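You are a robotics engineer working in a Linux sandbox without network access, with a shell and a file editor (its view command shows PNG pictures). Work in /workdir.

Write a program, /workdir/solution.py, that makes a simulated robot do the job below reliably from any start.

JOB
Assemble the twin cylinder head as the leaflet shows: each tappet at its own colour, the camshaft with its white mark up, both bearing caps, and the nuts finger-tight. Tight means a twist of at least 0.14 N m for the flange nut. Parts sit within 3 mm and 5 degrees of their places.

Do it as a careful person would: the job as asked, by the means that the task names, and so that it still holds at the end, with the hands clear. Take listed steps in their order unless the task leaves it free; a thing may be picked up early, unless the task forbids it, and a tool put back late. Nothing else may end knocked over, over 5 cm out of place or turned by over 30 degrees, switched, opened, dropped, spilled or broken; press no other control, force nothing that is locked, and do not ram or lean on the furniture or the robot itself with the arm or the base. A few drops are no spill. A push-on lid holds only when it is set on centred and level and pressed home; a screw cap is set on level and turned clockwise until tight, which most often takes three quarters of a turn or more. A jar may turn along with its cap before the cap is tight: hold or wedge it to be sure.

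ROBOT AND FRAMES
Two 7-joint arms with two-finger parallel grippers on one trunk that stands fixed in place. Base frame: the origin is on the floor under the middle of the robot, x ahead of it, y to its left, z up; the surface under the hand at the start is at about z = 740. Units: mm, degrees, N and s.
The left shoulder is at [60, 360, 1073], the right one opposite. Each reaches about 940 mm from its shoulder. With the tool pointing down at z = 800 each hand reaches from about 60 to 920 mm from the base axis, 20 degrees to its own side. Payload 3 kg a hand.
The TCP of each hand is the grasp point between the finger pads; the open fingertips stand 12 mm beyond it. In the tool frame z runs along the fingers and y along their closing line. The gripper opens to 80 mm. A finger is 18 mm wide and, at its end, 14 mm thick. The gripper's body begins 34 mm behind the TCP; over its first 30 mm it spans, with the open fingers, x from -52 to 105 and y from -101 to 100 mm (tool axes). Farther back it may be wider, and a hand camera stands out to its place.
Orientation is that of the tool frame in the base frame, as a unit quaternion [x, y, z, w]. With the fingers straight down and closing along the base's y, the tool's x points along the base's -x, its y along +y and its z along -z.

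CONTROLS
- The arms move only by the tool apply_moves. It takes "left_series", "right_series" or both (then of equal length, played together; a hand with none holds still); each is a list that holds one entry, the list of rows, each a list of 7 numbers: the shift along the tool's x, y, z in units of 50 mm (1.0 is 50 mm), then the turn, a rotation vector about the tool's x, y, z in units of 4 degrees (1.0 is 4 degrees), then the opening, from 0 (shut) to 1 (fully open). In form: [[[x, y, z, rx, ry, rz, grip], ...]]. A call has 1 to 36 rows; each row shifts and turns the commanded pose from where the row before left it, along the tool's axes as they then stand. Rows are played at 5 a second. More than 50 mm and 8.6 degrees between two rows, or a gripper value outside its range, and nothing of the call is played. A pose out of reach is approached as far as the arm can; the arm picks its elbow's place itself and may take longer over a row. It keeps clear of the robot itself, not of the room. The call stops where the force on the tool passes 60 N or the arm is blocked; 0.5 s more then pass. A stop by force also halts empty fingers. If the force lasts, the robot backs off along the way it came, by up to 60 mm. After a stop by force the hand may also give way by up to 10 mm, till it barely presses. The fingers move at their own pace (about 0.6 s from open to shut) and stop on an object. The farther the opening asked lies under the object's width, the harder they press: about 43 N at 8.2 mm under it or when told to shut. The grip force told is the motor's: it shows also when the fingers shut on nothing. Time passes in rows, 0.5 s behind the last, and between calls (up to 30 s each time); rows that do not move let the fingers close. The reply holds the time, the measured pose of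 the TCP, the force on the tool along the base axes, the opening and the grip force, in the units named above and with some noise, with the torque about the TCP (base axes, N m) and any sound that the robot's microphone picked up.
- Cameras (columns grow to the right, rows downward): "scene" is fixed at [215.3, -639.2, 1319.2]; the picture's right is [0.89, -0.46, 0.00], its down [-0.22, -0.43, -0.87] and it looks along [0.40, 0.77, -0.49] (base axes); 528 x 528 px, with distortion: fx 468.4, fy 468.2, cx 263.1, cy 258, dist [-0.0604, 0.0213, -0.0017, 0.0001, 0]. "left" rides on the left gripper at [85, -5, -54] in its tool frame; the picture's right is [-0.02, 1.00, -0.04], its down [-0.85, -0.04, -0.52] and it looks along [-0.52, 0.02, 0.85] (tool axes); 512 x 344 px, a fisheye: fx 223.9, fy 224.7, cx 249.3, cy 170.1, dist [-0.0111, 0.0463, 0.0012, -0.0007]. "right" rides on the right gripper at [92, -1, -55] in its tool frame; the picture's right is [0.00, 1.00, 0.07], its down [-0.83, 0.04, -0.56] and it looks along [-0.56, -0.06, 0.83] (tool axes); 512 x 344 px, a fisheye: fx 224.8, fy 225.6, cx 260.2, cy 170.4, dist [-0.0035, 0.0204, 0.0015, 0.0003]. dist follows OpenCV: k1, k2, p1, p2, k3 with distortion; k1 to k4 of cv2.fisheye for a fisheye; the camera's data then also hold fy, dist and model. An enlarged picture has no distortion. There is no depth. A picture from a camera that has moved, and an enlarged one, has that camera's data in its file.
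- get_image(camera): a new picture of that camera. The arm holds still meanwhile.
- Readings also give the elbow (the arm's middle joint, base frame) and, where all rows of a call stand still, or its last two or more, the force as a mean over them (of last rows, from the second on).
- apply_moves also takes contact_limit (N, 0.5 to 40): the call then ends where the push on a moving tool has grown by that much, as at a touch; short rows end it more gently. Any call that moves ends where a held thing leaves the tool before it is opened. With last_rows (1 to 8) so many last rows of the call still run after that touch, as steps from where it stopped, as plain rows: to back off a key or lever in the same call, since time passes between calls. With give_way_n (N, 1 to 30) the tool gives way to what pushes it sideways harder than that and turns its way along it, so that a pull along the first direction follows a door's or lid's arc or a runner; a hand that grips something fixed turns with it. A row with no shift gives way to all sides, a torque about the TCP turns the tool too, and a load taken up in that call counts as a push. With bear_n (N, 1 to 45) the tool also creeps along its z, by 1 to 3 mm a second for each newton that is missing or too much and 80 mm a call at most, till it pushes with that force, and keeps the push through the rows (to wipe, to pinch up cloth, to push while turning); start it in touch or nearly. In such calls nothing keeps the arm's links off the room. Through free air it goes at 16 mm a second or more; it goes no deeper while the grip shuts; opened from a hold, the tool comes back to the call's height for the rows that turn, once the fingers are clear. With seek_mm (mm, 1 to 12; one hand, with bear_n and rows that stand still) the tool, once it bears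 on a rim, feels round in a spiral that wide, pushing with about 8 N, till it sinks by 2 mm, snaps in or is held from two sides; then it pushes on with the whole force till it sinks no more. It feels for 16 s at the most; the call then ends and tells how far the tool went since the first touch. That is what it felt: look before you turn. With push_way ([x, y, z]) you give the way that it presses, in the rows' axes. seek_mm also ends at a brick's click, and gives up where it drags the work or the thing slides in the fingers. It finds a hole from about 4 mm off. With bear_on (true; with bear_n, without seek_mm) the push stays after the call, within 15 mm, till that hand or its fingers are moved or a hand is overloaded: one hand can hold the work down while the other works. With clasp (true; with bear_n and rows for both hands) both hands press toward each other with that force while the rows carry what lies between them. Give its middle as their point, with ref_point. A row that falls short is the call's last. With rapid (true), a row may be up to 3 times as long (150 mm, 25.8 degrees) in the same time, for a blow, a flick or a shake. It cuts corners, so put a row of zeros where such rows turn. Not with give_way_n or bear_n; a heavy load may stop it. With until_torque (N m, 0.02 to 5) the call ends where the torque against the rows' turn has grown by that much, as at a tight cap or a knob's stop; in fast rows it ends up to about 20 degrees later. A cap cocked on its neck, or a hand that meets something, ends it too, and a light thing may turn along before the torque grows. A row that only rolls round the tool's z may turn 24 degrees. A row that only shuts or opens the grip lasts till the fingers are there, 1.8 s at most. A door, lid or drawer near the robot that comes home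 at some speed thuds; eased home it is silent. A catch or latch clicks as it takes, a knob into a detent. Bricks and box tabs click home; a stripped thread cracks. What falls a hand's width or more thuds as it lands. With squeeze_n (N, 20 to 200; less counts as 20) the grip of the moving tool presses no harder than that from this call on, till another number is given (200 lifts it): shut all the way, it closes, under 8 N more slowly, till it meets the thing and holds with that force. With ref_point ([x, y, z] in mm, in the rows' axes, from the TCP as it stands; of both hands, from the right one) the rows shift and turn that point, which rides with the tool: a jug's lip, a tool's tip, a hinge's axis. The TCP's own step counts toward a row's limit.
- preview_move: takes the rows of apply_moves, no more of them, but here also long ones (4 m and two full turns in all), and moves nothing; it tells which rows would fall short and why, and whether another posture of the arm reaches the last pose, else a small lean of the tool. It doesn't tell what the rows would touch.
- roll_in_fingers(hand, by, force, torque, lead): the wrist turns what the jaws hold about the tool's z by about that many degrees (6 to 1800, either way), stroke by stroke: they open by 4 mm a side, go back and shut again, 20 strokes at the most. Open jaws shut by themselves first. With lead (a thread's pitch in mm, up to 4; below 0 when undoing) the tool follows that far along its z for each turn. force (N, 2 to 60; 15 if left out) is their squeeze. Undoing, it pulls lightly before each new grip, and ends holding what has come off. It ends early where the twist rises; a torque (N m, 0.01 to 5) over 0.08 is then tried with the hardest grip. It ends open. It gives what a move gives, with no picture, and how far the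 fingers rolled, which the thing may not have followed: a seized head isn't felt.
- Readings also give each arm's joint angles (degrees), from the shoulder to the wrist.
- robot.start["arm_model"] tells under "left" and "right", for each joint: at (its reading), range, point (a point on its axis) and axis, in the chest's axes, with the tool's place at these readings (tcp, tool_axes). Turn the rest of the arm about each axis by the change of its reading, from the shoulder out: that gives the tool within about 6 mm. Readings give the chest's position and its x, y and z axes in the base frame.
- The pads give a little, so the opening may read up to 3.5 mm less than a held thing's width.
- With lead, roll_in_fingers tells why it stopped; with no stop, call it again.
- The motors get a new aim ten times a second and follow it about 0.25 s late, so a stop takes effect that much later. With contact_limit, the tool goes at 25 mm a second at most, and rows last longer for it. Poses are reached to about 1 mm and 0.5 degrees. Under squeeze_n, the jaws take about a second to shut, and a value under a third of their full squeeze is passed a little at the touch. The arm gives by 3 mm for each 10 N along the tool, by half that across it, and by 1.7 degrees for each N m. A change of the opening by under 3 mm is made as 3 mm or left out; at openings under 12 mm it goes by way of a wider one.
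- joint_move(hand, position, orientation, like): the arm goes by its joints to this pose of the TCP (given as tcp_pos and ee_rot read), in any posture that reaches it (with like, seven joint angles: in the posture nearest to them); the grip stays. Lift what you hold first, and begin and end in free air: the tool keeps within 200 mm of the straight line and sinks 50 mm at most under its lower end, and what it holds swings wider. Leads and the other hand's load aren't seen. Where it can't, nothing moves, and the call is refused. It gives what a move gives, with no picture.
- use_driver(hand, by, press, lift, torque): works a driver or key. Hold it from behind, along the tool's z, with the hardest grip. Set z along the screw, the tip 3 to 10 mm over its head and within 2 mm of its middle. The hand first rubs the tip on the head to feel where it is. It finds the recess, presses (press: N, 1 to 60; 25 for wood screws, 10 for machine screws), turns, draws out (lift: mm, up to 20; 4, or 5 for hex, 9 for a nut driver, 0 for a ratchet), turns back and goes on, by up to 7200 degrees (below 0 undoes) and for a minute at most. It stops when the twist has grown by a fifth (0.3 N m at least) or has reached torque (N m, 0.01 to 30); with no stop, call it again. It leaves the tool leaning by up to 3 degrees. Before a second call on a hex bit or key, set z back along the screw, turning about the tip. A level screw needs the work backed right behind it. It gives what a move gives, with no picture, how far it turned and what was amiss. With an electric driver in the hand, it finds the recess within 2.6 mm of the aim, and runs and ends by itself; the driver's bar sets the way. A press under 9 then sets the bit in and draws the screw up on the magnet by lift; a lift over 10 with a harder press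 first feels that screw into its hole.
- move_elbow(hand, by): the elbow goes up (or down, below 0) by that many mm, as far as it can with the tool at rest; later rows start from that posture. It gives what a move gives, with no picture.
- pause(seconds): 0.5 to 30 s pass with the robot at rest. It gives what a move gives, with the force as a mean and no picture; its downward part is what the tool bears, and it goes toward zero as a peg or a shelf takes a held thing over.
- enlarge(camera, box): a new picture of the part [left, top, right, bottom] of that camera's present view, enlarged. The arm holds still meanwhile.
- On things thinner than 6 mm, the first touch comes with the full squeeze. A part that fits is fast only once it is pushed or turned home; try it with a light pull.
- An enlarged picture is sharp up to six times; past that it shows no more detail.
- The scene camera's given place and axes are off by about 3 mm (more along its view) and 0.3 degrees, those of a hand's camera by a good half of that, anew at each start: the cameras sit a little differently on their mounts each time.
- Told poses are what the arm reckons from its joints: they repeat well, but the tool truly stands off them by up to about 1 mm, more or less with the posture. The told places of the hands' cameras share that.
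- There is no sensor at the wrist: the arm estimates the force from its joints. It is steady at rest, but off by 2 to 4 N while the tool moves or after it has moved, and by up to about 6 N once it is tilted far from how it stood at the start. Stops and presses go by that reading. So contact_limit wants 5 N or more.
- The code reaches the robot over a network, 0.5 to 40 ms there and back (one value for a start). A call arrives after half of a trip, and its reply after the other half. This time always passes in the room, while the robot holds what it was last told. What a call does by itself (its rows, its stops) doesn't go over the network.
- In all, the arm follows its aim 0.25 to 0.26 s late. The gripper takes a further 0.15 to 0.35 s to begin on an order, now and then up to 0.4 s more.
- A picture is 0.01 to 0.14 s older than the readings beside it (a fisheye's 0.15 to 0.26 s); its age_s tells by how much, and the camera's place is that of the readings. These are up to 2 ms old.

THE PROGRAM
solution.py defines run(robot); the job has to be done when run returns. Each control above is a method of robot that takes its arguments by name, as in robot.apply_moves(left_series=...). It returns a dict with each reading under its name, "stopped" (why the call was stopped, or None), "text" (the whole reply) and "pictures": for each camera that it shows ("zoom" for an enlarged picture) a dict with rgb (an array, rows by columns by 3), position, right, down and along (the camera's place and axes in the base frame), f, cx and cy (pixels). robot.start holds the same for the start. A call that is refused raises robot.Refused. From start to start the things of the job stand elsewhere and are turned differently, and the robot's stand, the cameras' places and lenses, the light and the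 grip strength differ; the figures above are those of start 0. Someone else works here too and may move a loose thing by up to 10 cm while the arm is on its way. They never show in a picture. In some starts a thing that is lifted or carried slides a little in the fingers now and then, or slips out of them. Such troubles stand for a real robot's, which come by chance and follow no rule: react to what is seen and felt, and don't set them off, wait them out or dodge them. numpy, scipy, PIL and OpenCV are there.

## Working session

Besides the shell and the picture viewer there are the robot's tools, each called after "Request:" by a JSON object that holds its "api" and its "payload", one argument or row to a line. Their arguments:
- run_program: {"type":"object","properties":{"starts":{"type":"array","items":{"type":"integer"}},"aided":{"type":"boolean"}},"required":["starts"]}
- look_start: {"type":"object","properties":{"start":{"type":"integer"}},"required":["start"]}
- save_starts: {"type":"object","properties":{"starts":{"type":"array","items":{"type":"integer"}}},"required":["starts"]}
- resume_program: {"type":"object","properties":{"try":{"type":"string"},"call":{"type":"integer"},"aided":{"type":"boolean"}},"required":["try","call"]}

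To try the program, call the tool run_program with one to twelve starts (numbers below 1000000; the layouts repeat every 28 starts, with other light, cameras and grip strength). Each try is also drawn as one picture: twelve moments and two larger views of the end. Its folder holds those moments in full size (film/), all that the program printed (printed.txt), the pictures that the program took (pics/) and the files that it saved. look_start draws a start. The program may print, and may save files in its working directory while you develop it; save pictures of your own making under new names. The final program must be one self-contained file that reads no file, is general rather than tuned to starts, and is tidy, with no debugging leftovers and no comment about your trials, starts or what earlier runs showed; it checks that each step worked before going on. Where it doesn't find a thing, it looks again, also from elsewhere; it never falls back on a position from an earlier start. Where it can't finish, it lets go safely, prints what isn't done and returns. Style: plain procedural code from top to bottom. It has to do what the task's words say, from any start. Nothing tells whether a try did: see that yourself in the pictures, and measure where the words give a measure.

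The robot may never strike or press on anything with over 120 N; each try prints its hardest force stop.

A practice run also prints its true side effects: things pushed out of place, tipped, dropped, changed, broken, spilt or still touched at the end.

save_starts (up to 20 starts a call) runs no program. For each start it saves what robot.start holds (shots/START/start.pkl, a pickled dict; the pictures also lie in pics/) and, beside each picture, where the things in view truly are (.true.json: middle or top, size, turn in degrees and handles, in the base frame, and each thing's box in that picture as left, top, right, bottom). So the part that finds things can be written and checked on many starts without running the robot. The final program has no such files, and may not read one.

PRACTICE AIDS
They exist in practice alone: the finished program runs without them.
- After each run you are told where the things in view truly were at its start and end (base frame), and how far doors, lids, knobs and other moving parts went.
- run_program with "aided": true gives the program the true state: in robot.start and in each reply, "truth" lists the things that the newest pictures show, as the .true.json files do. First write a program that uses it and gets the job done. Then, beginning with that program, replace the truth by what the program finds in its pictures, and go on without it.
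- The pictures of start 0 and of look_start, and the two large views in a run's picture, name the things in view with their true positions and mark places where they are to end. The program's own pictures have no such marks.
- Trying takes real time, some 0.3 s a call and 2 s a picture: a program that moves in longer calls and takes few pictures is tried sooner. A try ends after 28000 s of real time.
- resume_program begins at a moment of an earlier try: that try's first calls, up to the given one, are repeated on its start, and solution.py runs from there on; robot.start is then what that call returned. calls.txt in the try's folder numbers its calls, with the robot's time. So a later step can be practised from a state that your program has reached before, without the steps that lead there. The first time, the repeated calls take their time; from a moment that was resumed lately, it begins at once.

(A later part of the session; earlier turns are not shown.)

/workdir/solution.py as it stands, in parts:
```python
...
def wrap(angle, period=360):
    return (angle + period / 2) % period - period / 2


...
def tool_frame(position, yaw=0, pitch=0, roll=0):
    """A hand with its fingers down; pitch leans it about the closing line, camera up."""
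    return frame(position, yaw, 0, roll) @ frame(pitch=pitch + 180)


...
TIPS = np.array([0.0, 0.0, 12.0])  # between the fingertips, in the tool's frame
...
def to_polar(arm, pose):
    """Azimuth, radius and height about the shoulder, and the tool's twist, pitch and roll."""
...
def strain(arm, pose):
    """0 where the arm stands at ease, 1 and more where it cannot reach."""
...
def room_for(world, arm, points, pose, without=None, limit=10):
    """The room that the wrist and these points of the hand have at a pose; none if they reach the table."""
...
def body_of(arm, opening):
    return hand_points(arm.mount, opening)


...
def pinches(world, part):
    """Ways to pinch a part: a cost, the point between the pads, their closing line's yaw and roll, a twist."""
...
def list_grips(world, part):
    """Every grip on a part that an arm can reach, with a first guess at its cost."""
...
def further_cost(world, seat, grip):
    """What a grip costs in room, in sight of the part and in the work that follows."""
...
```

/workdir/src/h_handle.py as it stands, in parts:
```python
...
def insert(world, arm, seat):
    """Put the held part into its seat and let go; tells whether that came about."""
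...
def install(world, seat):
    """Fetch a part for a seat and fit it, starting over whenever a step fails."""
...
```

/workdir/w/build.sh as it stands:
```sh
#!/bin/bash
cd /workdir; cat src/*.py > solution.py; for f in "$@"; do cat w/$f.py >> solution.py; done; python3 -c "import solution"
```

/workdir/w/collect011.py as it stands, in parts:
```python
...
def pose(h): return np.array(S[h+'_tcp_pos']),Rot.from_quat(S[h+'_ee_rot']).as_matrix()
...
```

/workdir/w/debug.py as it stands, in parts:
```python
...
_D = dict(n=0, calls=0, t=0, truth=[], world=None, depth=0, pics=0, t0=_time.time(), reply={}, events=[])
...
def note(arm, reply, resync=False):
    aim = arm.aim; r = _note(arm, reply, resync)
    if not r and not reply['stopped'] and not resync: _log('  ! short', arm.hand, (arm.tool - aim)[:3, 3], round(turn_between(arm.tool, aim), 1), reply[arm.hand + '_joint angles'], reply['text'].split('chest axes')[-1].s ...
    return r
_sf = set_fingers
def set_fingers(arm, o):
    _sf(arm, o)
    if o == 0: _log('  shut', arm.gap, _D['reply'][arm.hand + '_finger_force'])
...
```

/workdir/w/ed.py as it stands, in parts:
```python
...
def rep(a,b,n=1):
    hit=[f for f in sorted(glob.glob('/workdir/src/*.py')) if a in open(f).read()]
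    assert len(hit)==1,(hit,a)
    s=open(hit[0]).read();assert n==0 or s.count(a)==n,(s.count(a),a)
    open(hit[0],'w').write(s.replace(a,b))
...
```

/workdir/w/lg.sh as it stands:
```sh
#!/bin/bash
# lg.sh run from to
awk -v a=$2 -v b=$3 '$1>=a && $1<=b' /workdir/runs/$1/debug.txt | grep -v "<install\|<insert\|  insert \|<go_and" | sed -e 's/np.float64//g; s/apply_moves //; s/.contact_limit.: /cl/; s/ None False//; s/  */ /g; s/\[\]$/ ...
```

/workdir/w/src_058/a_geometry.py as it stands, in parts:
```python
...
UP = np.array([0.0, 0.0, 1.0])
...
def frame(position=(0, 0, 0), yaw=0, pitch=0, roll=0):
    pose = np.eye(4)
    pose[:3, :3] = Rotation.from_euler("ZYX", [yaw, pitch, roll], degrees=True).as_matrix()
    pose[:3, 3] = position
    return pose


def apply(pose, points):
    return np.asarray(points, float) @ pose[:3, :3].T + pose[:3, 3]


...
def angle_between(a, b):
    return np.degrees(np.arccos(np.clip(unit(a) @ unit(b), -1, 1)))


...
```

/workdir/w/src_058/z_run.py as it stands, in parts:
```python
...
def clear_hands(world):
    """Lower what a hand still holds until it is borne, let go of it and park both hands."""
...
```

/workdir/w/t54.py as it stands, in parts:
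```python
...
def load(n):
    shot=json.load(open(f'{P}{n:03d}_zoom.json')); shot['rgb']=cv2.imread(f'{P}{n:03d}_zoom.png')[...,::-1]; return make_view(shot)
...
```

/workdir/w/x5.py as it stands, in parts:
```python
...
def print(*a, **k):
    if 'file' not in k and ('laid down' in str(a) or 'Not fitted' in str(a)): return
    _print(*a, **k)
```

```bash
cd /workdir && sed -i 's/^def set_fingers(arm, o):/def set_fingers(arm, o, **k):/; s/    _sf(arm, o)$/    _sf(arm, o, **k)/; s/(len(k) > 1 and k.get(.contact_limit.) != 9)/(len(k) > 1 and k.get("contact_limit") not in (9, 20) and "squeeze_n" not in k)/' w/debug.py && cat > w/x13.py <<'E'


def _attach(robot, run):
    world = _pickle.load(open(f'/workdir/runs/{run}/world.pkl', 'rb')); _D['world'] = world
    r = robot.pause(seconds=0.5)
    for a in world.arms: a.robot = robot; note(a, r, True); a.opening = a.gap
    for v in world.bare_head:
        rgb = v['rgb'].astype(np.float32); v['log'] = np.log(rgb + .25 * float(np.median(rgb)) + 6)
    return world
_sd = set_down
def set_down(world, arm, seat):
    _D['n'] += 1
    if _D['n'] > 8: raise RuntimeError('enough')
    t = angle_between(arm.part.pose[:3, 2], UP); h = angle_between(arm.held[:3, 2], -UP); g = arm.gap
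    _sd(world, arm, seat); print('   was %.0f held %.0f gap %.1f' % (t, h, g), end=' | ')
def _run(robot):
    world = _attach(robot, '059_start396')
    world.parts = [p for p in world.parts if p.kind != 'cap' or p.seated]
    install(world, world.seats[6])
    clear_hands(world)
E
w/build.sh debug x13; grep -n "install\|FORCED" runs/059_start396/debug.txt | cut -c1-120 | head; w/lg.sh 059_start396 136 146 200 | grep -v identify
```

```text
58:  62    90  install  seat[516.4 -47.1 855.1]
89:  87   130  <install -> None [6.1s]
112: 104   164  FORCED DROP cap
113: 104   164  install  seat[524.4  49.8 864.7]
147: 125   199  <install -> None [6.4s]
162: 139   232  FORCED DROP cap
163: 139   232  install  seat[ 508.5 -143.9  864.7]
1063:    install(world, seat)
1065:  File "solution.py", line 2196, in install
1066:    _install(world, seat)
 138 232 * pause {'seconds': 2} [646.6, -369.8, 855.8] F [-0.9, 0.8, -0.6] gap 79.8 
 138 232 forget {cap P([ 655. -346. 744.2] y167.7 t179.3) False None} -> None 
 139 232 FORCED DROP cap
 139 232 install seat[ 508.5 -143.9 864.7]
 139 232 survey 
 139 232 go_and_see [ 654.98 -346.01 1155.81] [ 654.98 -346.01 735.81]
 141 237 travel right P([ 681.7 -396. 1075. ] y-60.0 t156.0) -> True 
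 143 237 <survey -> None [2.5s]
 143 237 pick ({cap P([ 565.6 -394.1 744.6] y25.5 t179.8) False None}) seat
 144 237 plan_grip ({cap P([ 565.6 -394.1 744.6] y25.5 t179.8) False None}) seat -> right P([ 574.4 -412.6 758.1] y-64.5 t179.8) w30.5 c64.4 [3.2s]
 145 247 travel right P([ 574.6 -412.5 818.1] y-64.5 t179.8) -> True 
 146 247 refit cap 0.75 (([0.01,-0.02,-0.04]),([-0.04,-0.01,0.]))
 146 247 look_again right {cap P([ 565.6 -394.1 744.6] y25.5 t179.8) False None} -> True 
```

Request:
{"api": "resume_program", "payload": {
  "try": "059_start396",
  "call": 139,
  "aided": true
}}

```text
start 396: the program ran to its end; ended at 444 s after 91 calls; force stops 0; side effects: none; picture: runs/066_start396/film.png
truly, at the start (base frame, mm): red tappet middle [446.0, 315.0, 748.0], turned -48.0 degrees; yellow tappet middle [399.0, 47.0, 748.0], turned 115.0 degrees; green tappet middle [511.0, 170.0, 748.0], turned -72.0 degrees; blue tappet middle [440.0, 173.0, 748.0], turned 15.0 degrees; camshaft middle [338.0, -19.0, 769.0], turned -95.0 degrees; bearing cap middle [648.0, -156.0, 744.0], turned -168.0 degrees; bearing cap middle [578.0, -307.0, 744.0], turned 167.0 degrees; flange nut middle [413.0, -253.0, 742.0], turned 57.0 degrees; flange nut middle [430.0, -299.0, 742.0], turned 140.0 degrees; flange nut middle [331.0, -304.0, 742.0], turned 34.0 degrees; flange nut middle [482.0, -327.0, 742.0], turned 178.0 degrees; leaflet middle [808.0, -228.0, 869.0], turned -102.0 degrees; cam lube tub middle [848.0, -540.0, 786.0], turned -80.0 degrees
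truly, at the end (base frame, mm): red tappet middle [446.0, 315.0, 748.0], turned -48.0 degrees; yellow tappet middle [399.0, 47.0, 748.0], turned 115.0 degrees; green tappet middle [511.0, 170.0, 748.0], turned -72.0 degrees; blue tappet middle [440.0, 173.0, 748.0], turned 15.0 degrees; camshaft middle [518.0, -34.0, 856.0], turned -95.0 degrees; bearing cap middle [524.0, 48.0, 865.0], turned -95.0 degrees; bearing cap middle [508.0, -145.0, 865.0], turned -95.0 degrees; flange nut middle [413.0, -253.0, 742.0], turned 57.0 degrees; flange nut middle [430.0, -299.0, 742.0], turned 140.0 degrees; flange nut middle [331.0, -304.0, 742.0], turned 34.0 degrees; flange nut middle [482.0, -327.0, 742.0], turned 178.0 degrees
A cap was laid down for a new grip.
   was 180 held 180 gap 20.0 | A cap has slipped out of the fingers.
   was 180 held 158 gap 21.4 | A cap was laid down for a new grip.
   was 180 held 156 gap 19.6 | A cap was laid down for a new grip.
   was 90 held 68 gap 20.2 | TRUE tap4 320.5/0 cam1 1.5/0 cap2 1.8/0 nut4 260.7/0
real 367 cpu 67 line_up@13 line_up@30 travel@32 line_up@44 line_up@61
```

```bash
cd /workdir && w/lg.sh 066_start396 4 34 230 | grep -v "identify\|survey\|go_and_see"; diff -r w/src_058 src
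```

```text
 5 237 pick ({cap P([ 564.6 -395.2 744.5] y25.7 t179.4) False None}) seat
 6 237 plan_grip ({cap P([ 564.6 -395.2 744.5] y25.7 t179.4) False None}) seat -> right P([ 564.5 -395.3 753.4] y-64.3 t179.4) w30.5 c60.2 [9.4s]
 7 252 travel right P([ 563.9 -395.6 813.4] y-64.3 t179.4) -> True 
 8 252 refit cap 0.75 (([0.04,-0.08,-0.13]),([-0.07,-0.03,0.]))
 8 252 look_again right {cap P([ 564.6 -395.2 744.5] y25.7 t179.4) False None} -> True [1.0s]
 9 252 plan_grip ({cap P([ 564.9 -395.8 743.6] y25.6 t179.9) False None}) seat -> right P([ 564.9 -395.8 752.5] y-64.4 t180.0) w30.5 c59.2 [9.3s]
 10 264 travel right P([ 564.9 -395.8 812.5] y-64.4 t180.0) -> True 
 12 270 shut 20.0 19.8
 13 270 refit cap 0.61 (([-0.03,-0.05,-0.49]),([0.14,0.22,-0.06]))
 13 270 measure_held right -> True 
 13 270 <pick -> right [20.1s]
 13 270 line_up right seat
 13 270 <line_up -> None 
 13 270 set_down right seat
 15 275 travel right P([ 370. -410. 801.7] y-60.0 t146.0) -> True 
 16 278 * {cl8} [370.1, -410.1, 766.8] F [0.2, 1.6, 0.6] gap 20.0 
 18 283 forget {cap P([ 365.8 -413. 759.1] y29.8 t145.7) False None} -> None 
 18 283 <set_down -> None 
 20 287 travel right P([ 422.4 -414.9 1075. ] y-0.0 t156.0) -> True 
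 22 287 pick ({cap P([ 343.8 -425.3 744. ] y30.2 t179.5) False None}) seat
 23 287 plan_grip ({cap P([ 343.8 -425.3 744. ] y30.2 t179.5) False None}) seat -> right P([ 357.4 -441. 760.4] y-59.7 t156.5) w26.7 c62.4 [6.1s]
 24 302 travel right P([ 378.1 -429. 815.4] y-59.7 t156.5) -> True 
 25 302 refit cap 0.69 (([-0.01,-0.01,-0.01]),([-0.04,0.06,-0.]))
 25 302 look_again right {cap P([ 343.8 -425.3 744. ] y30.2 t179.5) False None} -> True [1.1s]
 26 302 plan_grip ({cap P([ 343.5 -425.3 743.8] y30.2 t179.7) False None}) seat -> right P([ 357.1 -441.1 760.3] y-59.8 t156.7) w26.7 c61.6 [5.9s]
 27 311 travel right P([ 377.6 -429.2 815.4] y-59.8 t156.7) -> True 
 29 316 shut 21.4 17.9
 30 316 refit cap 0.64 (([-0.09,-1.53,-0.03]),([0.22,0.03,-0.75]))
 30 316 measure_held right -> True 
 30 316 <pick -> right [13.3s]
 30 316 line_up right seat
 30 316 <line_up -> None 
 30 316 set_down right seat
 32 319 * {} [355.7, -440.7, 811.4] F [1.7, 3.1, 1.4] gap 18.9 ['stopped in row 7 (right hand): the held thing left the tool; the commanded pose is now the measured one']
 32 319 travel right P([ 340. -440. 801.7] y30.0 t146.0) -> False 
 32 319 forget {cap P([ 342.7 -425.9 744.3] y30.5 t179.0) False None} -> None 
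 32 319 <set_down -> None 
 34 323 travel right P([ 399.3 -427.8 1075. ] y-0.0 t156.0) -> True 
diff -r w/src_058/e_motion.py src/e_motion.py
93,94c93,94
<     if not move(arm, goal, 8):
<         move(arm, goal, 8)
---
>     if not move(arm, goal, 8, contact_limit=20):
>         move(arm, goal, 8, contact_limit=20)
97c97
< def set_fingers(arm, opening):
---
> def set_fingers(arm, opening, **options):
99c99,103
<     play(arm, [arm.aim] * 3)
---
>     play(arm, [arm.aim] * 3, **options)
> 
> 
> def shut_fingers(arm, gently=False):
>     set_fingers(arm, 0, squeeze_n=20 if gently else 200)
diff -r w/src_058/g_plan.py src/g_plan.py
38a39,42
> def is_toppled_cap(part):
>     return part.kind == "cap" and part.pose[2, 2] < 0.5
> 
> 
54a59,63
>     if is_toppled_cap(part):
>         # Held aslant by an upper edge, it can be rolled past its tipping point before the palm meets the table.
>         top = np.round(part.pose[2, :3]) * (10, 0, CAP_HEIGHT / 2)
>         ways += [(0, apply(frame((0, y, 0), pitch=slant / 2), top), unit(apply(frame(pitch=slant + side), top)))
>                  for y, slant, side in itertools.product((-20, 20), (-23, 23), (-90, 90)) if top.any()]
76c85,86
<     return np.clip(lean_for(up), (-26, -27), (42, 27))
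---
>     roll = 34 if kind == "cap" else 27
>     return np.clip(lean_for(up), (-26, -roll), (42, roll))
diff -r w/src_058/h_handle.py src/h_handle.py
56c56
<     """Open the fingers a little and lift them off; a cap that stands on an edge is nudged over first."""
---
>     """Open the fingers a little and lift them off."""
60,61d59
<     if part.kind == "cap" and part.pose[2, 2] < 0.7:
<         move(arm, shifted(arm.aim, -20 * unit(part.pose[:3, 2] * (1, 1, 0))), 3, contact_limit=8)
71c69
<     set_fingers(arm, 0)
---
>     shut_fingers(arm, gently=is_toppled_cap(part))
140c138
<              if room_for(world, arm, body, tool) > 3
---
>              if all(room_for(world, arm, body, drawn_back(tool, by)) > 3 for by in (0, HOVER / 2, HOVER))
255c253
<     set_fingers(arm, 0)
---
>     shut_fingers(arm)
323c321
<         set_fingers(arm, 0)
---
>         shut_fingers(arm)
```

```bash
cd /workdir && python3 - <<'E'
import sys; sys.path.insert(0,'w')
from ed import *
s=open('src/g_plan.py').read()
if 'ways += [(0, apply(frame((0, y, 0)' in s:
    rep('ways += [(0, apply(frame((0, y, 0)','ways += [(-7, apply(frame((0, y, 0)')
E
awk 'length>120{print FILENAME": "FNR}' src/*.py; tail -8 w/x12.py; w/build.sh debug quick x12
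```

```text
        _log('FORCED DROP', part.kind); print('dropped', [t.get('tilt') for t in T])
    _install(world, seat)
_sd = set_down
def set_down(world, arm, seat):
    _D['n'] += 1
    if _D['n'] > 12: raise RuntimeError('enough')
    t = angle_between(arm.part.pose[:3, 2], UP); h = angle_between(arm.held[:3, 2], -UP); g = arm.gap
    _sd(world, arm, seat); print('   was %.0f held %.0f gap %.1f' % (t, h, g), end=' | ')
```

Request:
{"api": "run_program", "payload": {
  "starts": [392,397,412,424,425,426],
  "aided": true
}}

```text
start 392: the program ran to its end; ended at 918 s after 403 calls; force stops 0; side effects: none; picture: runs/067_start392/film.png
truly, at the start (base frame, mm): red tappet middle [542.0, 429.0, 754.0], turned 46.0 degrees; yellow tappet middle [489.0, 508.0, 754.0], turned -53.0 degrees; green tappet middle [624.0, 403.0, 754.0], turned 122.0 degrees; blue tappet middle [566.0, 330.0, 754.0], turned -146.0 degrees; camshaft middle [493.0, 134.0, 775.0], turned -95.0 degrees; bearing cap middle [655.0, -123.0, 750.0], turned -148.0 degrees; bearing cap middle [662.0, -261.0, 750.0], turned 98.0 degrees; flange nut middle [445.0, -126.0, 748.0], turned -157.0 degrees; flange nut middle [449.0, -187.0, 748.0], turned 12.0 degrees; flange nut middle [512.0, -41.0, 748.0], turned 15.0 degrees; flange nut middle [547.0, -198.0, 748.0], turned 101.0 degrees
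truly, at the end (base frame, mm): red tappet middle [542.0, 429.0, 754.0], turned 46.0 degrees; yellow tappet middle [489.0, 508.0, 754.0], turned -53.0 degrees; green tappet middle [624.0, 403.0, 754.0], turned 122.0 degrees; blue tappet middle [566.0, 330.0, 754.0], turned -146.0 degrees; camshaft middle [672.0, 119.0, 864.0], turned -95.0 degrees; bearing cap middle [662.0, 5.0, 874.0], turned 85.0 degrees; bearing cap middle [679.0, 203.0, 874.0], turned 85.0 degrees; flange nut middle [445.0, -126.0, 748.0], turned -157.0 degrees; flange nut middle [449.0, -187.0, 748.0], turned 12.0 degrees; flange nut middle [512.0, -41.0, 748.0], turned 15.0 degrees; flange nut middle [547.0, -198.0, 748.0], turned 101.0 degrees
dropped [170, 0]
A cap has slipped out of the fingers.
   was 0 held 24 gap 0.0 | A cap does not show where it was seen before.
dropped [172, 0]
A cap does not show where it was seen before.
A cap was laid down for a new grip.
   was 172 held 153 gap 21.8 | A cap does not show where it was seen before.
A cap does not show where it was seen before.
A cap was laid down for a new grip.
   was 180 held 153 gap 20.8 | A cap was laid down for a new grip.
   was 90 held 70 gap 20.5 | Not fitted: red tappet, yellow tappet, green tappet, blue tappet, nut, nut, nut, nut
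TRUE tap4 434.2/0 cam1 2.0/1 cap2 2.0/0 nut4 304.2/0
real 1027 cpu 289 travel@123 measure_held@123 line_up@123 look_again@148 pick@148 look_again@177 pick@177 line_up@192 measure_held@208 measure_held@208 pick@210 measure_held@217 measure_held@217 pick@219 look_again@222 pick@222 measure_held@233 measure_held@233 pick@235 measure_held@242 measure_held@242 pick@244 measure_held@251 measure_held@251 pick@253 measure_held@261 measure_held@261 pick@263 measure_held@270 measure_held@270 pick@272 measure_held@279 measure_held@279 pick@281 measure_held@288 measure_held@288 pick@290 look_again@293 pick@293 measure_held@307 measure_held@307 pick@309 measure_held@316 measure_held@316 pick@318 measure_held@325 measure_held@325 pick@327 line_up@335 line_up@352

start 397: the program ran to its end; ended at 311 s after 180 calls; force stops 0; side effects: none; picture: runs/067_start397/film.png
truly, at the start (base frame, mm): red tappet middle [500.0, 197.0, 745.0], turned -166.0 degrees; yellow tappet middle [624.0, 120.0, 745.0], turned -79.0 degrees; green tappet middle [570.0, 198.0, 745.0], turned 159.0 degrees; blue tappet middle [379.0, 214.0, 745.0], turned 101.0 degrees; camshaft middle [399.0, -58.0, 767.0], turned -97.0 degrees; bearing cap middle [574.0, -330.0, 741.0], turned 150.0 degrees; bearing cap middle [495.0, -452.0, 741.0], turned -35.0 degrees; flange nut middle [433.0, -193.0, 739.0], turned 155.0 degrees; flange nut middle [309.0, -325.0, 739.0], turned 114.0 degrees; flange nut middle [330.0, -246.0, 739.0], turned -23.0 degrees; flange nut middle [379.0, -264.0, 739.0], turned 177.0 degrees; leaflet middle [848.0, -157.0, 874.0], turned -83.0 degrees
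truly, at the end (base frame, mm): red tappet middle [500.0, 197.0, 745.0], turned -166.0 degrees; yellow tappet middle [624.0, 120.0, 745.0], turned -79.0 degrees; green tappet middle [570.0, 198.0, 745.0], turned 159.0 degrees; blue tappet middle [379.0, 214.0, 745.0], turned 101.0 degrees; camshaft middle [578.0, -79.0, 857.0], turned -97.0 degrees; bearing cap middle [588.0, 6.0, 867.0], turned 82.0 degrees; bearing cap middle [564.0, -195.0, 867.0], turned -97.0 degrees; flange nut middle [433.0, -193.0, 739.0], turned 155.0 degrees; flange nut middle [309.0, -325.0, 739.0], turned 114.0 degrees; flange nut middle [330.0, -246.0, 739.0], turned -23.0 degrees; flange nut middle [379.0, -264.0, 739.0], turned 177.0 degrees
dropped [0, 180]
dropped [0, 0]
Not fitted: red tappet, yellow tappet, green tappet, blue tappet, nut, nut, nut, nut
TRUE tap4 423.6/0 cam1 1.8/1 cap2 2.8/0 nut4 298.3/0
real 379 cpu 86 measure_held@123 measure_held@123 pick@125

start 412: the program ran to its end; ended at 1300 s after 627 calls; force stops 0; side effects: none; picture: runs/067_start412/film.png
truly, at the start (base frame, mm): red tappet middle [484.0, 466.0, 749.0], turned 44.0 degrees; yellow tappet middle [599.0, 623.0, 749.0], turned 161.0 degrees; green tappet middle [591.0, 486.0, 749.0], turned 67.0 degrees; blue tappet middle [476.0, 397.0, 749.0], turned -35.0 degrees; camshaft middle [544.0, 202.0, 770.0], turned -85.0 degrees; bearing cap middle [682.0, -61.0, 744.0], turned -59.0 degrees; bearing cap middle [881.0, -159.0, 744.0], turned 11.0 degrees; flange nut middle [583.0, -74.0, 742.0], turned 97.0 degrees; flange nut middle [519.0, -152.0, 742.0], turned 134.0 degrees; flange nut middle [568.0, 38.0, 742.0], turned -103.0 degrees; flange nut middle [552.0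, -49.0, 742.0], turned -176.0 degrees
truly, at the end (base frame, mm): red tappet middle [484.0, 466.0, 749.0], turned 44.0 degrees; yellow tappet middle [599.0, 623.0, 749.0], turned 161.0 degrees; green tappet middle [591.0, 486.0, 749.0], turned 67.0 degrees; blue tappet middle [476.0, 397.0, 749.0], turned -35.0 degrees; camshaft middle [723.0, 218.0, 861.0], turned -85.0 degrees; bearing cap middle [715.0, 305.0, 871.0], turned 96.0 degrees; bearing cap middle [881.0, -159.0, 744.0], turned 11.0 degrees; flange nut middle [583.0, -74.0, 742.0], turned 97.0 degrees; flange nut middle [519.0, -152.0, 742.0], turned 134.0 degrees; flange nut middle [568.0, 38.0, 742.0], turned -103.0 degrees; flange nut middle [552.0, -49.0, 742.0], turned -176.0 degrees
dropped [90, 0]
A cap was laid down for a new grip.
   was 90 held 68 gap 21.4 | Stopped: a cap is nowhere to be seen or cannot be gripped where it lies
Not fitted: red tappet, yellow tappet, green tappet, blue tappet, cap, nut, nut, nut, nut
TRUE tap4 424.4/0 cam1 1.5/0 cap2 325.9/0 nut4 344.2/0
real 1647 cpu 625 line_up@110 pick@140 pick@146 pick@150

start 424: the program ran to its end; ended at 1431 s after 671 calls; force stops 1, the hardest at 60 N; side effects: none; picture: runs/067_start424/film.png
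truly, at the start (base frame, mm): red tappet middle [446.0, 315.0, 748.0], turned -48.0 degrees; yellow tappet middle [399.0, 47.0, 748.0], turned 115.0 degrees; green tappet middle [511.0, 170.0, 748.0], turned -72.0 degrees; blue tappet middle [440.0, 173.0, 748.0], turned 15.0 degrees; camshaft middle [338.0, -19.0, 769.0], turned -95.0 degrees; bearing cap middle [648.0, -156.0, 744.0], turned -168.0 degrees; bearing cap middle [578.0, -307.0, 744.0], turned 167.0 degrees; flange nut middle [413.0, -253.0, 742.0], turned 57.0 degrees; flange nut middle [430.0, -299.0, 742.0], turned 140.0 degrees; flange nut middle [331.0, -304.0, 742.0], turned 34.0 degrees; flange nut middle [482.0, -327.0, 742.0], turned 178.0 degrees; leaflet middle [808.0, -228.0, 869.0], turned -102.0 degrees
truly, at the end (base frame, mm): 
dropped [0, 180]
A cap does not show where it was seen before.
A cap does not show where it was seen before.
Stopped: a cap is nowhere to be seen or cannot be gripped where it lies
Not fitted: red tappet, yellow tappet, green tappet, blue tappet, cap, nut, nut, nut, nut
real 1933 cpu 828 measure_held@135 measure_held@135 pick@137 measure_held@147 measure_held@147 pick@149 measure_held@156 measure_held@156 pick@158 measure_held@165 measure_held@165 pick@167 measure_held@175 measure_held@176 pick@178 look_again@181 pick@181 pick@223 measure_held@230 measure_held@230 pick@232 look_again@235 pick@235 travel@412 travel@413 travel@421 travel@422 travel@426 travel@427 travel@559 travel@560 travel@568 travel@569 travel@573 travel@574 travel@578 travel@579 travel@583 travel@584

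start 425: the program ran to its end; ended at 1246 s after 495 calls; force stops 4, the hardest at 79 N; side effects: none; picture: runs/067_start425/film.png
truly, at the start (base frame, mm): red tappet middle [500.0, 197.0, 745.0], turned -166.0 degrees; yellow tappet middle [624.0, 120.0, 745.0], turned -79.0 degrees; green tappet middle [571.0, 198.0, 745.0], turned 159.0 degrees; blue tappet middle [380.0, 214.0, 745.0], turned 101.0 degrees; camshaft middle [399.0, -58.0, 767.0], turned -97.0 degrees; bearing cap middle [574.0, -330.0, 741.0], turned 150.0 degrees; bearing cap middle [495.0, -452.0, 741.0], turned -35.0 degrees; flange nut middle [433.0, -194.0, 739.0], turned 155.0 degrees; flange nut middle [308.0, -325.0, 739.0], turned 114.0 degrees; flange nut middle [330.0, -246.0, 739.0], turned -23.0 degrees; flange nut middle [379.0, -264.0, 739.0], turned 177.0 degrees
truly, at the end (base frame, mm): red tappet middle [500.0, 197.0, 745.0], turned -166.0 degrees; yellow tappet middle [624.0, 120.0, 745.0], turned -79.0 degrees; green tappet middle [571.0, 198.0, 745.0], turned 159.0 degrees; blue tappet middle [380.0, 214.0, 745.0], turned 101.0 degrees; camshaft middle [578.0, -79.0, 857.0], turned -97.0 degrees; bearing cap middle [588.0, 6.0, 867.0], turned 83.0 degrees; bearing cap middle [368.0, -322.0, 741.0], turned -18.0 degrees; flange nut middle [433.0, -194.0, 739.0], turned 155.0 degrees; flange nut middle [308.0, -325.0, 739.0], turned 114.0 degrees; flange nut middle [330.0, -246.0, 739.0], turned -23.0 degrees; flange nut middle [379.0, -264.0, 739.0], turned 177.0 degrees
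dropped [0, 0]
A cap has slipped out of the fingers.
   was 0 held 0 gap 0.0 | A cap has slipped out of the fingers.
   was 0 held 0 gap 0.0 | dropped [0, 180]
A cap has slipped out of the fingers.
   was 179 held 157 gap 21.4 | A cap does not show where it was seen before.
A cap was laid down for a new grip.
   was 180 held 158 gap 22.5 | A cap was laid down for a new grip.
   was 90 held 71 gap 20.7 | A cap has slipped out of the fingers.
   was 90 held 72 gap 20.6 | A cap was laid down for a new grip.
   was 90 held 74 gap 20.4 | A cap does not show where it was seen before.
Stopped: a cap does not go into its place
Not fitted: red tappet, yellow tappet, green tappet, blue tappet, cap, nut, nut, nut, nut
TRUE tap4 426.2/0 cam1 2.0/0 cap2 265.3/180 nut4 300.5/0
real 1413 cpu 477 travel@117 measure_held@117 line_up@117 travel@131 measure_held@131 line_up@131 measure_held@178 measure_held@178 pick@180 measure_held@187 measure_held@187 pick@189 measure_held@196 measure_held@196 pick@198 measure_held@205 measure_held@205 pick@207 measure_held@214 measure_held@214 pick@216 measure_held@224 measure_held@225 pick@227 line_up@235 travel@237 measure_held@249 measure_held@249 pick@251 measure_held@258 measure_held@258 pick@260 measure_held@270 measure_held@270 pick@272 measure_held@279 measure_held@279 pick@281 measure_held@288 measure_held@288 pick@290 measure_held@297 measure_held@297 pick@299 measure_held@309 measure_held@309 pick@311 measure_held@320 measure_held@320 pick@322 look_again@325 pick@325 measure_held@341 measure_held@341 pick@343 travel@345 pick@345 measure_held@352 measure_held@352 pick@354 measure_held@366 measure_held@366 pick@368 measure_held@375 measure_held@375 pick@377 line_up@385 line_up@402 line_up@420 travel@422 line_up@434 measure_held@454 measure_held@454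 pick@456 measure_held@468 measure_held@468 pick@470 measure_held@477 measure_held@477 pick@479 measure_held@486 measure_held@486 pick@488 look_again@491 pick@491

start 426: the program ran to its end; ended at 350 s after 211 calls; force stops 0; side effects: none; picture: runs/067_start426/film.png
truly, at the start (base frame, mm): red tappet middle [780.0, -272.0, 752.0], turned 90.0 degrees; yellow tappet middle [569.0, -9.0, 752.0], turned 68.0 degrees; green tappet middle [791.0, -195.0, 752.0], turned 70.0 degrees; blue tappet middle [644.0, -62.0, 752.0], turned -143.0 degrees; camshaft middle [469.0, -277.0, 772.0], turned -121.0 degrees; bearing cap middle [398.0, -475.0, 748.0], turned -78.0 degrees; bearing cap middle [469.0, -644.0, 748.0], turned -102.0 degrees; flange nut middle [297.0, -478.0, 746.0], turned -70.0 degrees; flange nut middle [291.0, -588.0, 746.0], turned -98.0 degrees; flange nut middle [544.0, -589.0, 746.0], turned 43.0 degrees; flange nut middle [469.0, -605.0, 746.0], turned -55.0 degrees
truly, at the end (base frame, mm): red tappet middle [780.0, -272.0, 752.0], turned 90.0 degrees; yellow tappet middle [569.0, -9.0, 752.0], turned 68.0 degrees; green tappet middle [791.0, -195.0, 752.0], turned 70.0 degrees; blue tappet middle [644.0, -62.0, 752.0], turned -143.0 degrees; camshaft middle [624.0, -369.0, 857.0], turned -121.0 degrees; bearing cap middle [567.0, -464.0, 867.0], turned 60.0 degrees; bearing cap middle [665.0, -300.0, 867.0], turned -121.0 degrees; flange nut middle [297.0, -478.0, 746.0], turned -70.0 degrees; flange nut middle [291.0, -588.0, 746.0], turned -98.0 degrees; flange nut middle [544.0, -589.0, 746.0], turned 43.0 degrees; flange nut middle [469.0, -605.0, 746.0], turned -55.0 degrees
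dropped [90, 0]
dropped [90, 0]
A cap was laid down for a new grip.
   was 90 held 70 gap 19.4 | A cap was laid down for a new grip.
   was 90 held 68 gap 19.9 | Not fitted: red tappet, yellow tappet, green tappet, blue tappet, nut, nut, nut, nut
TRUE tap4 383.5/0 cam1 1.2/1 cap2 1.7/0 nut4 318.5/0
real 436 cpu 87 line_up@147 line_up@165
```

```bash
cd /workdir; w/lg.sh 067_start412 138 151 230 | grep -v "identify\|survey\|go_and_see" | head -30; grep "find_leaflet" runs/0{58,59,67}_start412/debug.txt | cut -c1-200; grep " head P" runs/0{58,59,67}_start412/debug.txt | cut -c1-220; echo; grep -n "passed its limit" runs/067_start42[45]/debug.txt | cut -c1-260
```

```text
 139 266 sits_well left {cap P([715.2 305.3 885.1] y94.7 t0.1) False None} seat
 140 266 refit cap 0.60 (([-0.,-0.1,-2.28]),([0.55,0.03,0.65]))
 140 266 seat_error left {cap P([715.2 305.3 885.1] y94.7 t0.1) False None} seat -> (-0.28,0.56) 
 140 266 <sits_well -> True 
 140 266 pick ({cap P([ 880.1 -158.1 744.1] y11.2 t0.2) False None}) seat[732.9 102.6 869.9]
 140 266 forget {cap P([ 880.1 -158.1 744.1] y11.2 t0.2) False None} doubtful=True -> None 
 140 266 plan_grip ({cap P([ 880.1 -158.1 744.1] y11.2 t0.2) False None}) seat -> None 
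 140 266 <pick -> None 
 141 272 travel left P([ 330. 520. 1122.9] y-0.0 t180.0) -> True 
 144 281 travel right P([ 819.3 -161.4 1073.8] y-180.0 t156.0) -> True 
 146 281 pick ({cap P([ 880.4 -158. 744. ] y11.0 t0.1) False None}) seat[732.9 102.6 869.9]
 146 281 forget {cap P([ 880.4 -158. 744. ] y11.0 t0.1) False None} doubtful=True -> None 
 146 281 plan_grip ({cap P([ 880.4 -158. 744. ] y11.0 t0.1) False None}) seat -> None 
 146 281 <pick -> None 
 148 285 travel right P([ 819.6 -161.2 1073.8] y-180.0 t156.0) -> True 
 150 285 pick ({cap P([ 880.3 -158.1 744.1] y11.0 t0.1) False None}) seat[732.9 102.6 869.9]
 150 285 forget {cap P([ 880.3 -158.1 744.1] y11.0 t0.1) False None} doubtful=True -> None 
 150 285 plan_grip ({cap P([ 880.3 -158.1 744.1] y11.0 t0.1) False None}) seat -> None 
 150 285 <pick -> None 
runs/058_start412/debug.txt:  29    33    find_leaflet P([724.3 203.9 734.3] y-85.0 t0.0) (,,,) (arr,arr,arr,arr) -> (P([850.1 193.4 735.9] y-89.8 t0.2),0.79) 
runs/059_start412/debug.txt:  29    34    find_leaflet P([724.1 204.1 734.7] y-85.0 t0.0) (,,,) (arr,arr,arr,arr) -> (P([849.9 193.3 736. ] y-89.8 t0.2),0.77) [1.0s]
runs/067_start412/debug.txt:  29    34    find_leaflet P([724.  204.  734.8] y-85.0 t0.0) (,,,) (arr,arr,arr,arr) -> (P([849.8 193.4 736. ] y-89.9 t0.2),0.77) [1.0s]
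runs/058_start412/debug.txt: 658  1296  head P([724.3 203.9 734.3] y-85.0 t0.0) 1.0724505933971855 ['P([850.1 193.4 735.9] y-89.8 t0.2)', 'P([543.3 187.9 734.1] y-85.1 t0.0)']
runs/059_start412/debug.txt: 711  1517  head P([724.1 204.1 734.7] y-85.0 t0.0) 1.0718561517581047 ['P([849.9 193.3 736. ] y-89.8 t0.2)', 'P([543.  187.9 734.6] y-85.1 t0.0)']
runs/067_start412/debug.txt: 624  1300  head P([724.  204.  734.8] y-85.0 t0.0) 1.0715401149356278 ['P([849.8 193.4 736. ] y-89.9 t0.2)', 'P([543.1 187.9 734.7] y-85.1 t0.0)']

runs/067_start424/debug.txt:187: 156   300      * apply_moves {'squeeze_n': 20} [627.1, -386.9, 763.3] F [-0.5, -2.1, 0.8] gap 0.0 ['stops so far: 1, the hardest at 60 N', 'stopped in row 1 (right hand): the force on the tool passed its limit at 60 N (the read
runs/067_start425/debug.txt:244: 187   340        * apply_moves {'squeeze_n': 20} [494.9, -431.1, 761.8] F [0.4, 2.4, 3.7] gap 0.0 ['stops so far: 1, the hardest at 60 N', 'stopped in row 3 (right hand): the force on the tool passed its limit at 60 N (the read
runs/067_start425/debug.txt:293: 223   461        * apply_moves {'squeeze_n': 20} [496.2, -434.2, 760.6] F [1.5, 2.7, 5.9] gap 6.6 ['stops so far: 2, the hardest at 60 N', 'stopped in row 1 (right hand): the force on the tool passed its limit at 60 N (the read
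runs/067_start425/debug.txt:348: 258   553        * apply_moves {'squeeze_n': 20} [377.3, -363.1, 761.3] F [2.4, 0.7, 0.2] gap 0.0 ['stops so far: 3, the hardest at 79 N', 'stopped in row 3 (right hand): the force on the tool passed its limit at 79 N (the read
runs/067_start425/debug.txt:420: 309   712        * apply_moves {'squeeze_n': 20} [362.9, -332.4, 760.7] F [-1.1, 1.8, 3.0] gap 0.0 ['stops so far: 4, the hardest at 79 N', 'stopped in row 1 (right hand): the force on the tool passed its limit at 60 N (the rea
```

```bash
cd /workdir && w/lg.sh 067_start424 130 158 200 | grep -v "identify\|survey\|go_and_see\|look_again\|travel" | sed 's/plan_grip ({cap//; s/False None})//' ; grep -h "shut" runs/067_start425/debug.txt | awk '{printf "%s:%s ", $1,$4}'
```

```text
 131 221 refit cap 0.63 (([0.05,0.05,-0.08]),([-0.02,-0.01,0.]))
 132 221  P([ 629.3 -404.3 743.4] y156.3 t179.6)  seat -> right P([ 617.7 -421.5 760. ] y66.4 t156.9) w26.8 c54.4 [4.7s]
 135 234 shut 0.0 34.3
 135 234 measure_held right -> False 
 135 234 measure_held right -> False 
 137 239 <pick -> None [12.4s]
 137 239 pick ({cap P([ 629.3 -404.3 743.4] y156.3 t179.6)  seat[ 507.1 -146.6 864.3]
 138 239  P([ 629.3 -404.3 743.4] y156.3 t179.6)  seat -> right P([ 634.2 -384. 759.7] y66.4 t156.9) w26.8 c55.3 [5.1s]
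 140 246 refit cap 0.65 (([-0.02,-0.01,0.03]),([-0.05,-0.03,-0.01]))
 141 246  P([ 642.9 -407.4 743.4] y154.1 t179.8)  seat -> right P([ 637.2 -428.9 761.4] y64.1 t154.4) w26.8 c58.4 [7.5s]
 143 258 refit cap 0.61 (([0.01,0.06,-0.06]),([-0.03,-0.04,-0.01]))
 144 258  P([ 642.1 -407.1 743.2] y154.3 t179.6)  seat -> right P([ 636.5 -428.7 761.2] y64.2 t154.4) w26.8 c57.6 [4.6s]
 147 272 shut 0.0 1.2
 147 272 measure_held right -> False 
 147 272 measure_held right -> False 
 149 277 <pick -> None [19.4s]
 149 277 pick ({cap P([ 642.1 -407.1 743.2] y154.3 t179.6)  seat[ 507.1 -146.6 864.3]
 150 277  P([ 642.1 -407.1 743.2] y154.3 t179.6)  seat -> right P([ 629.8 -423.9 759.7] y64.5 t156.8) w26.8 c59.1 [6.1s]
 152 286 refit cap 0.67 (([-0.03,-0.03,0.04]),([-0.03,0.01,-0.02]))
 153 286  P([ 625.7 -407.5 743.2] y167.1 t179.6)  seat -> right P([ 626.7 -386.7 759.5] y77.3 t157.0) w26.8 c57.6 [5.3s]
 156 300 * {'squeeze_n': 20} [627.1, -386.9, 763.3] F [-0.5, -2.1, 0.8] gap 0.0 ['stops so far: 1, the hardest at 60 N', 'stopped in row 1 (right hand): the force on the tool passed its limit at 60 N 
 156 300 shut 0.0 0.1
 156 300 measure_held right -> False 
 156 300 measure_held right -> False 
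 158 305 <pick -> None [12.5s]
 158 305 pick ({cap P([ 625.7 -407.5 743.2] y167.1 t179.6)  seat[ 507.1 -146.6 864.3]
65:21.9 96:21.0 114:21.0 128:21.0 142:21.0 160:20.4 178:0.0 187:0.0 196:0.0 205:0.4 214:0.4 223:6.6 234:21.4 249:0.0 258:0.0 270:0.0 279:0.0 288:0.0 297:0.0 309:0.0 320:0.0 341:0.6 352:0.0 366:0.0 375:0.0 384:22.5 401:20.7 419:20.6 433:20.4 454:0.0 468:0.8 477:0.0 486:0.0 
```

```bash
cd /workdir && w/build.sh && cat > w/t1.py <<'E'
import sys,pickle,glob,json
sys.path.insert(0,'.')
from solution import *
w=pickle.load(open('runs/067_start412/world.pkl','rb')); w.failures=[]
part=SimpleNamespace(kind='cap',model=w.models['cap'],pose=frame((880.1,-158.1,744.1),11.2),colour=None,seated=False)
G=list_grips(w,part); print(len(G))
for g in sorted(G,key=lambda g:g.cost)[:400:40]:
    print(g.arm.hand,to_polar(g.arm,g.tool).round(0),round(strain(g.arm,g.tool),2),round(room_for(w,g.arm,body_of(g.arm,g.opening),g.tool,part),1),further_cost(w,w.seats[6],g))
best=[]
for (cost, point, yaw, roll, twist), pitch in itertools.product(pinches(w, part), (0, 12, -12, 24, -24, 34, -30, 42, -38, 49, 55)):
    t=tool_frame(point,yaw+twist,pitch,roll)@frame(5*UP-TIPS); best.append((round(strain(w.arms[1],t),2),round(yaw),round(twist),pitch))
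print(sorted(best)[:8]); print(sorted(b for b in best if abs(wrap(b[1]-11,180))>45)[:6])
E
python3 w/t1.py; for s in 20 48 76 104 244 356; do for d in runs/*_start$s; do echo $d $(grep -h "pick ({cap\|pick  ({cap" $d/debug.txt 2>/dev/null | head -1 | cut -c1-150); done; done; ls shots | tr '\n' ' '
```

```text
0
[(np.float64(0.62), -169, 0, 42), (np.float64(0.63), 11, 0, -38), (np.float64(0.68), -169, 0, 34), (np.float64(0.75), 11, 0, -30), (np.float64(0.89), -169, 0, 24), (np.float64(0.89), 11, 0, -24), (np.float64(1.18), 101, -35, -38), (np.float64(1.19), -79, -35, 55)]
[(np.float64(1.18), 101, -35, -38), (np.float64(1.19), -79, -35, 55), (np.float64(1.19), 101, -35, -38), (np.float64(1.19), 101, -35, -38), (np.float64(1.19), 101, 35, 55), (np.float64(1.2), -79, -35, 55)]
runs/042_start20
runs/046_start48 168 284 pick ({cap P([680.8 -60.9 745.8] y120.9 t0.2) False None},{cap P([ 878.7 -158.1 746.4] y11.3 t0.8) False None}) seat
runs/047_start76 153 247 pick ({cap P([586.7 119.9 744.4] y5.2 t89.7) False None},{cap P([682. -59.8 742.1] y121.1 t0.1) False None},{cap P([ 881.7 -157.1 742
runs/048_start104 150 248 pick ({cap P([680.3 -60.9 747.1] y121.2 t0.1) False None},{cap P([ 878.3 -157.2 747.4] y11.5 t0.4) False None}) seat
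runs/053_start244 157 254 pick ({cap P([680.4 -61.5 746.3] y121.0 t0.1) False None},{cap P([ 879. -158.7 745.8] y11.2 t0.3) False None}) seat
runs/055_start356
0 1 10 11 12 13 2 28 29 3 30 31 32 33 34 35 36 37 38 39 4 40 41 5 56 57 58 59 6 60 61 7 8 9 
```

```bash
cd /workdir && for r in 053_start244 048_start104; do grep -A9 "plan_grip.*({cap P(\[ 87" runs/$r/debug.txt | grep -v "identify\|survey\|go_and_see\|look_again\|travel" | head -12 | sed 's/  */ /g' | cut -c1-190; echo; done; diff w/src_054/g_plan.py w/src_058/g_plan.py
```

```text
 179 297 plan_grip ({cap P([ 879. -158.7 745.8] y11.2 t0.3) False None}) seat -> right P([ 876.1 -161.9 757.5] y46.2 t150.0) w77.1 c23.3 
 181 305 refit cap 0.68 (([0.22,0.2,-0.2]),([0.15,-0.01,0.21]))
 182 305 plan_grip ({cap P([ 880.9 -160.3 744.3] y10.8 t0.2) False None}) seat -> right P([ 877.8 -163.3 756. ] y45.8 t150.0) w77.1 c21.5 
 185 313 shut 21.2 46.9
 186 313 refit cap 0.20 None
 186 313 measure_held right -> False 
--
 193 320 plan_grip ({cap P([ 877.5 -164.5 744.6] y134.8 t0.3) False None}) seat -> right P([ 874.6 -165.8 756. ] y-155.2 t156.0) w40.9 c11.7 
 195 329 refit cap 0.76 (([0.02,0.01,0.05]),([-0.02,0.06,0.01]))
 196 329 plan_grip ({cap P([ 877.6 -162.9 744.9] y135.1 t0.5) False None}) seat -> right P([ 874.8 -164.2 756.3] y-154.9 t156.0) w40.8 c9.4 
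 199 337 shut 21.2 46.8
 200 337 refit cap 0.74 (([-1.93,-0.04,1.13]),([-0.4,0.29,0.67]))

 172 290 plan_grip ({cap P([ 878.3 -157.2 747.4] y11.5 t0.4) False None}) seat -> right P([ 875.1 -156.8 758.8] y-8.5 t156.0) w80.0 c18.8 
 174 297 refit cap 0.69 (([0.36,-0.02,-0.29]),([-0.26,-0.11,-0.4]))
 175 297 plan_grip ({cap P([ 880. -158.4 744. ] y11.3 t0.1) False None}) seat -> right P([ 876.8 -157.9 755.4] y-8.7 t156.0) w80.0 c17.5 
 178 306 shut 75.4 39.6
 179 306 refit cap 0.46 (([0.67,0.35,-4.09]),([-0.52,0.16,-2.39]))
 179 306 measure_held right -> True 

25,26c25,26
< def pinches(world, part):
<     """Ways to pinch a part: a cost, the point between the pads, their closing line's yaw and roll, a twist.
---
> def twists_for(world, part, point, across, yaw):
>     """How far askew the hand may stand to a pinch; the part then turns into line as the fingers shut.
28c28
<     With a twist the hand stands askew, and the part turns into line as the fingers shut.
---
>     A cap does not do so from its ends, and no pad may run toward its arch, where it would jam.
29a30,40
>     if part.kind == "camshaft" or part.kind == "cap" and abs(across[1]) > 0.5:
>         return [0]
>     twists = [0, -20, 20, -35, 35] if part.kind == "cap" or abs(part.pose[2, 2]) < 0.85 else [0]
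>     along_head = wrap(heading(world.head) - yaw, 90)
>     if abs(along_head) <= max(twists) + 15:
>         twists.append(along_head)
>     return [twist for twist in twists if twist * point[1] * abs(across[2]) * part.pose[2, 0] > -1]
> 
> 
> def pinches(world, part):
>     """Ways to pinch a part: a cost, the point between the pads, their closing line's yaw and roll, a twist."""
48,52d58
<         turns_into_line = part.kind == "cap" or part.kind != "camshaft" and abs(up) < 0.85
<         twists = [0, -20, 20, -35, 35] if turns_into_line else [0]
<         along_head = wrap(heading(world.head) - yaw, 90)
<         if part.kind != "camshaft" and abs(along_head) <= max(twists) + 15:
<             twists.append(along_head)
54c60
<                     yaw, roll, twist) for twist in twists if abs(roll) < 35]
---
>                     yaw, roll, twist) for twist in twists_for(world, part, point, across, yaw) if abs(roll) < 35]
```

```bash
cd /workdir && w/lg.sh 067_start425 384 448 200 | grep "shut\|forget\|pick (\|cl8\|stopped\|refit" | sed 's/False None}.*//' | cut -c1-130
```

```text
 384 978 shut 22.5 17.9
 385 978 refit cap 0.47 (([-0.23,1.11,-0.68]),([-0.34,0.29,1.53]))
 388 986 * {cl8} [429.6, -379.7, 764.2] F [-0.5, 2.4, 2.7] gap 22.1 ['stops so far: 4, the hardest at 79 N']
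 390 991 forget {cap P([ 451.4 -390.3 751.9] y89.8 t124.3) 
 394 995 pick ({cap P([ 451.7 -382.7 743.5] y91.1 t90.0) 
 397 1003 refit cap 0.55 (([0.14,0.1,-0.26]),([-0.03,-0.12,-0.05]))
 401 1012 shut 20.7 18.8
 402 1012 refit cap 0.59 (([-0.49,0.32,-0.38]),([-2.47,-0.56,2.5]))
 405 1021 * {cl8} [429.6, -380.3, 764.2] F [0.0, 1.4, 1.5] gap 18.9 ['stops so far: 4, the hardest at 79 N']
 407 1026 forget {cap P([ 408.2 -390.5 752.4] y89.6 t36.6) 
 411 1029 pick ({cap P([ 410.6 -397.9 743.6] y93.2 t89.9) 
 414 1037 refit cap 0.55 (([0.16,0.13,-0.33]),([-0.01,-0.17,-0.06]))
 419 1047 shut 20.6 18.2
 420 1047 refit cap 0.46 (([-0.8,0.43,2.04]),([-3.55,-1.12,3.45]))
 422 1050 * {} [431.1, -397.3, 806.9] F [-1.0, 2.5, 3.6] gap 10.2 ['stops so far: 4, the hardest at 79 N', 'stopped in row 8 (righ
 422 1050 forget {cap P([ 411.1 -397.9 741.5] y92.8 t95.0) 
 426 1054 pick ({cap P([ 428. -354.5 743.8] y148.5 t90.0) 
 429 1062 refit cap 0.64 (([0.17,0.05,-0.35]),([0.15,-0.03,0.05]))
 433 1071 shut 20.4 18.1
 434 1071 refit cap 0.58 (([-0.89,-0.43,-0.74]),([3.2,-0.13,-1.3]))
 437 1079 * {cl8} [430.3, -380.2, 778.8] F [0.8, 1.7, 2.9] gap 18.6 ['stops so far: 4, the hardest at 79 N']
 439 1084 forget {cap P([ 428.5 -360.4 764.6] y149.5 t36.8) 
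 444 1088 pick ({cap P([ 397.3 -350.7 741.4] y137.6 t179.6) 
```

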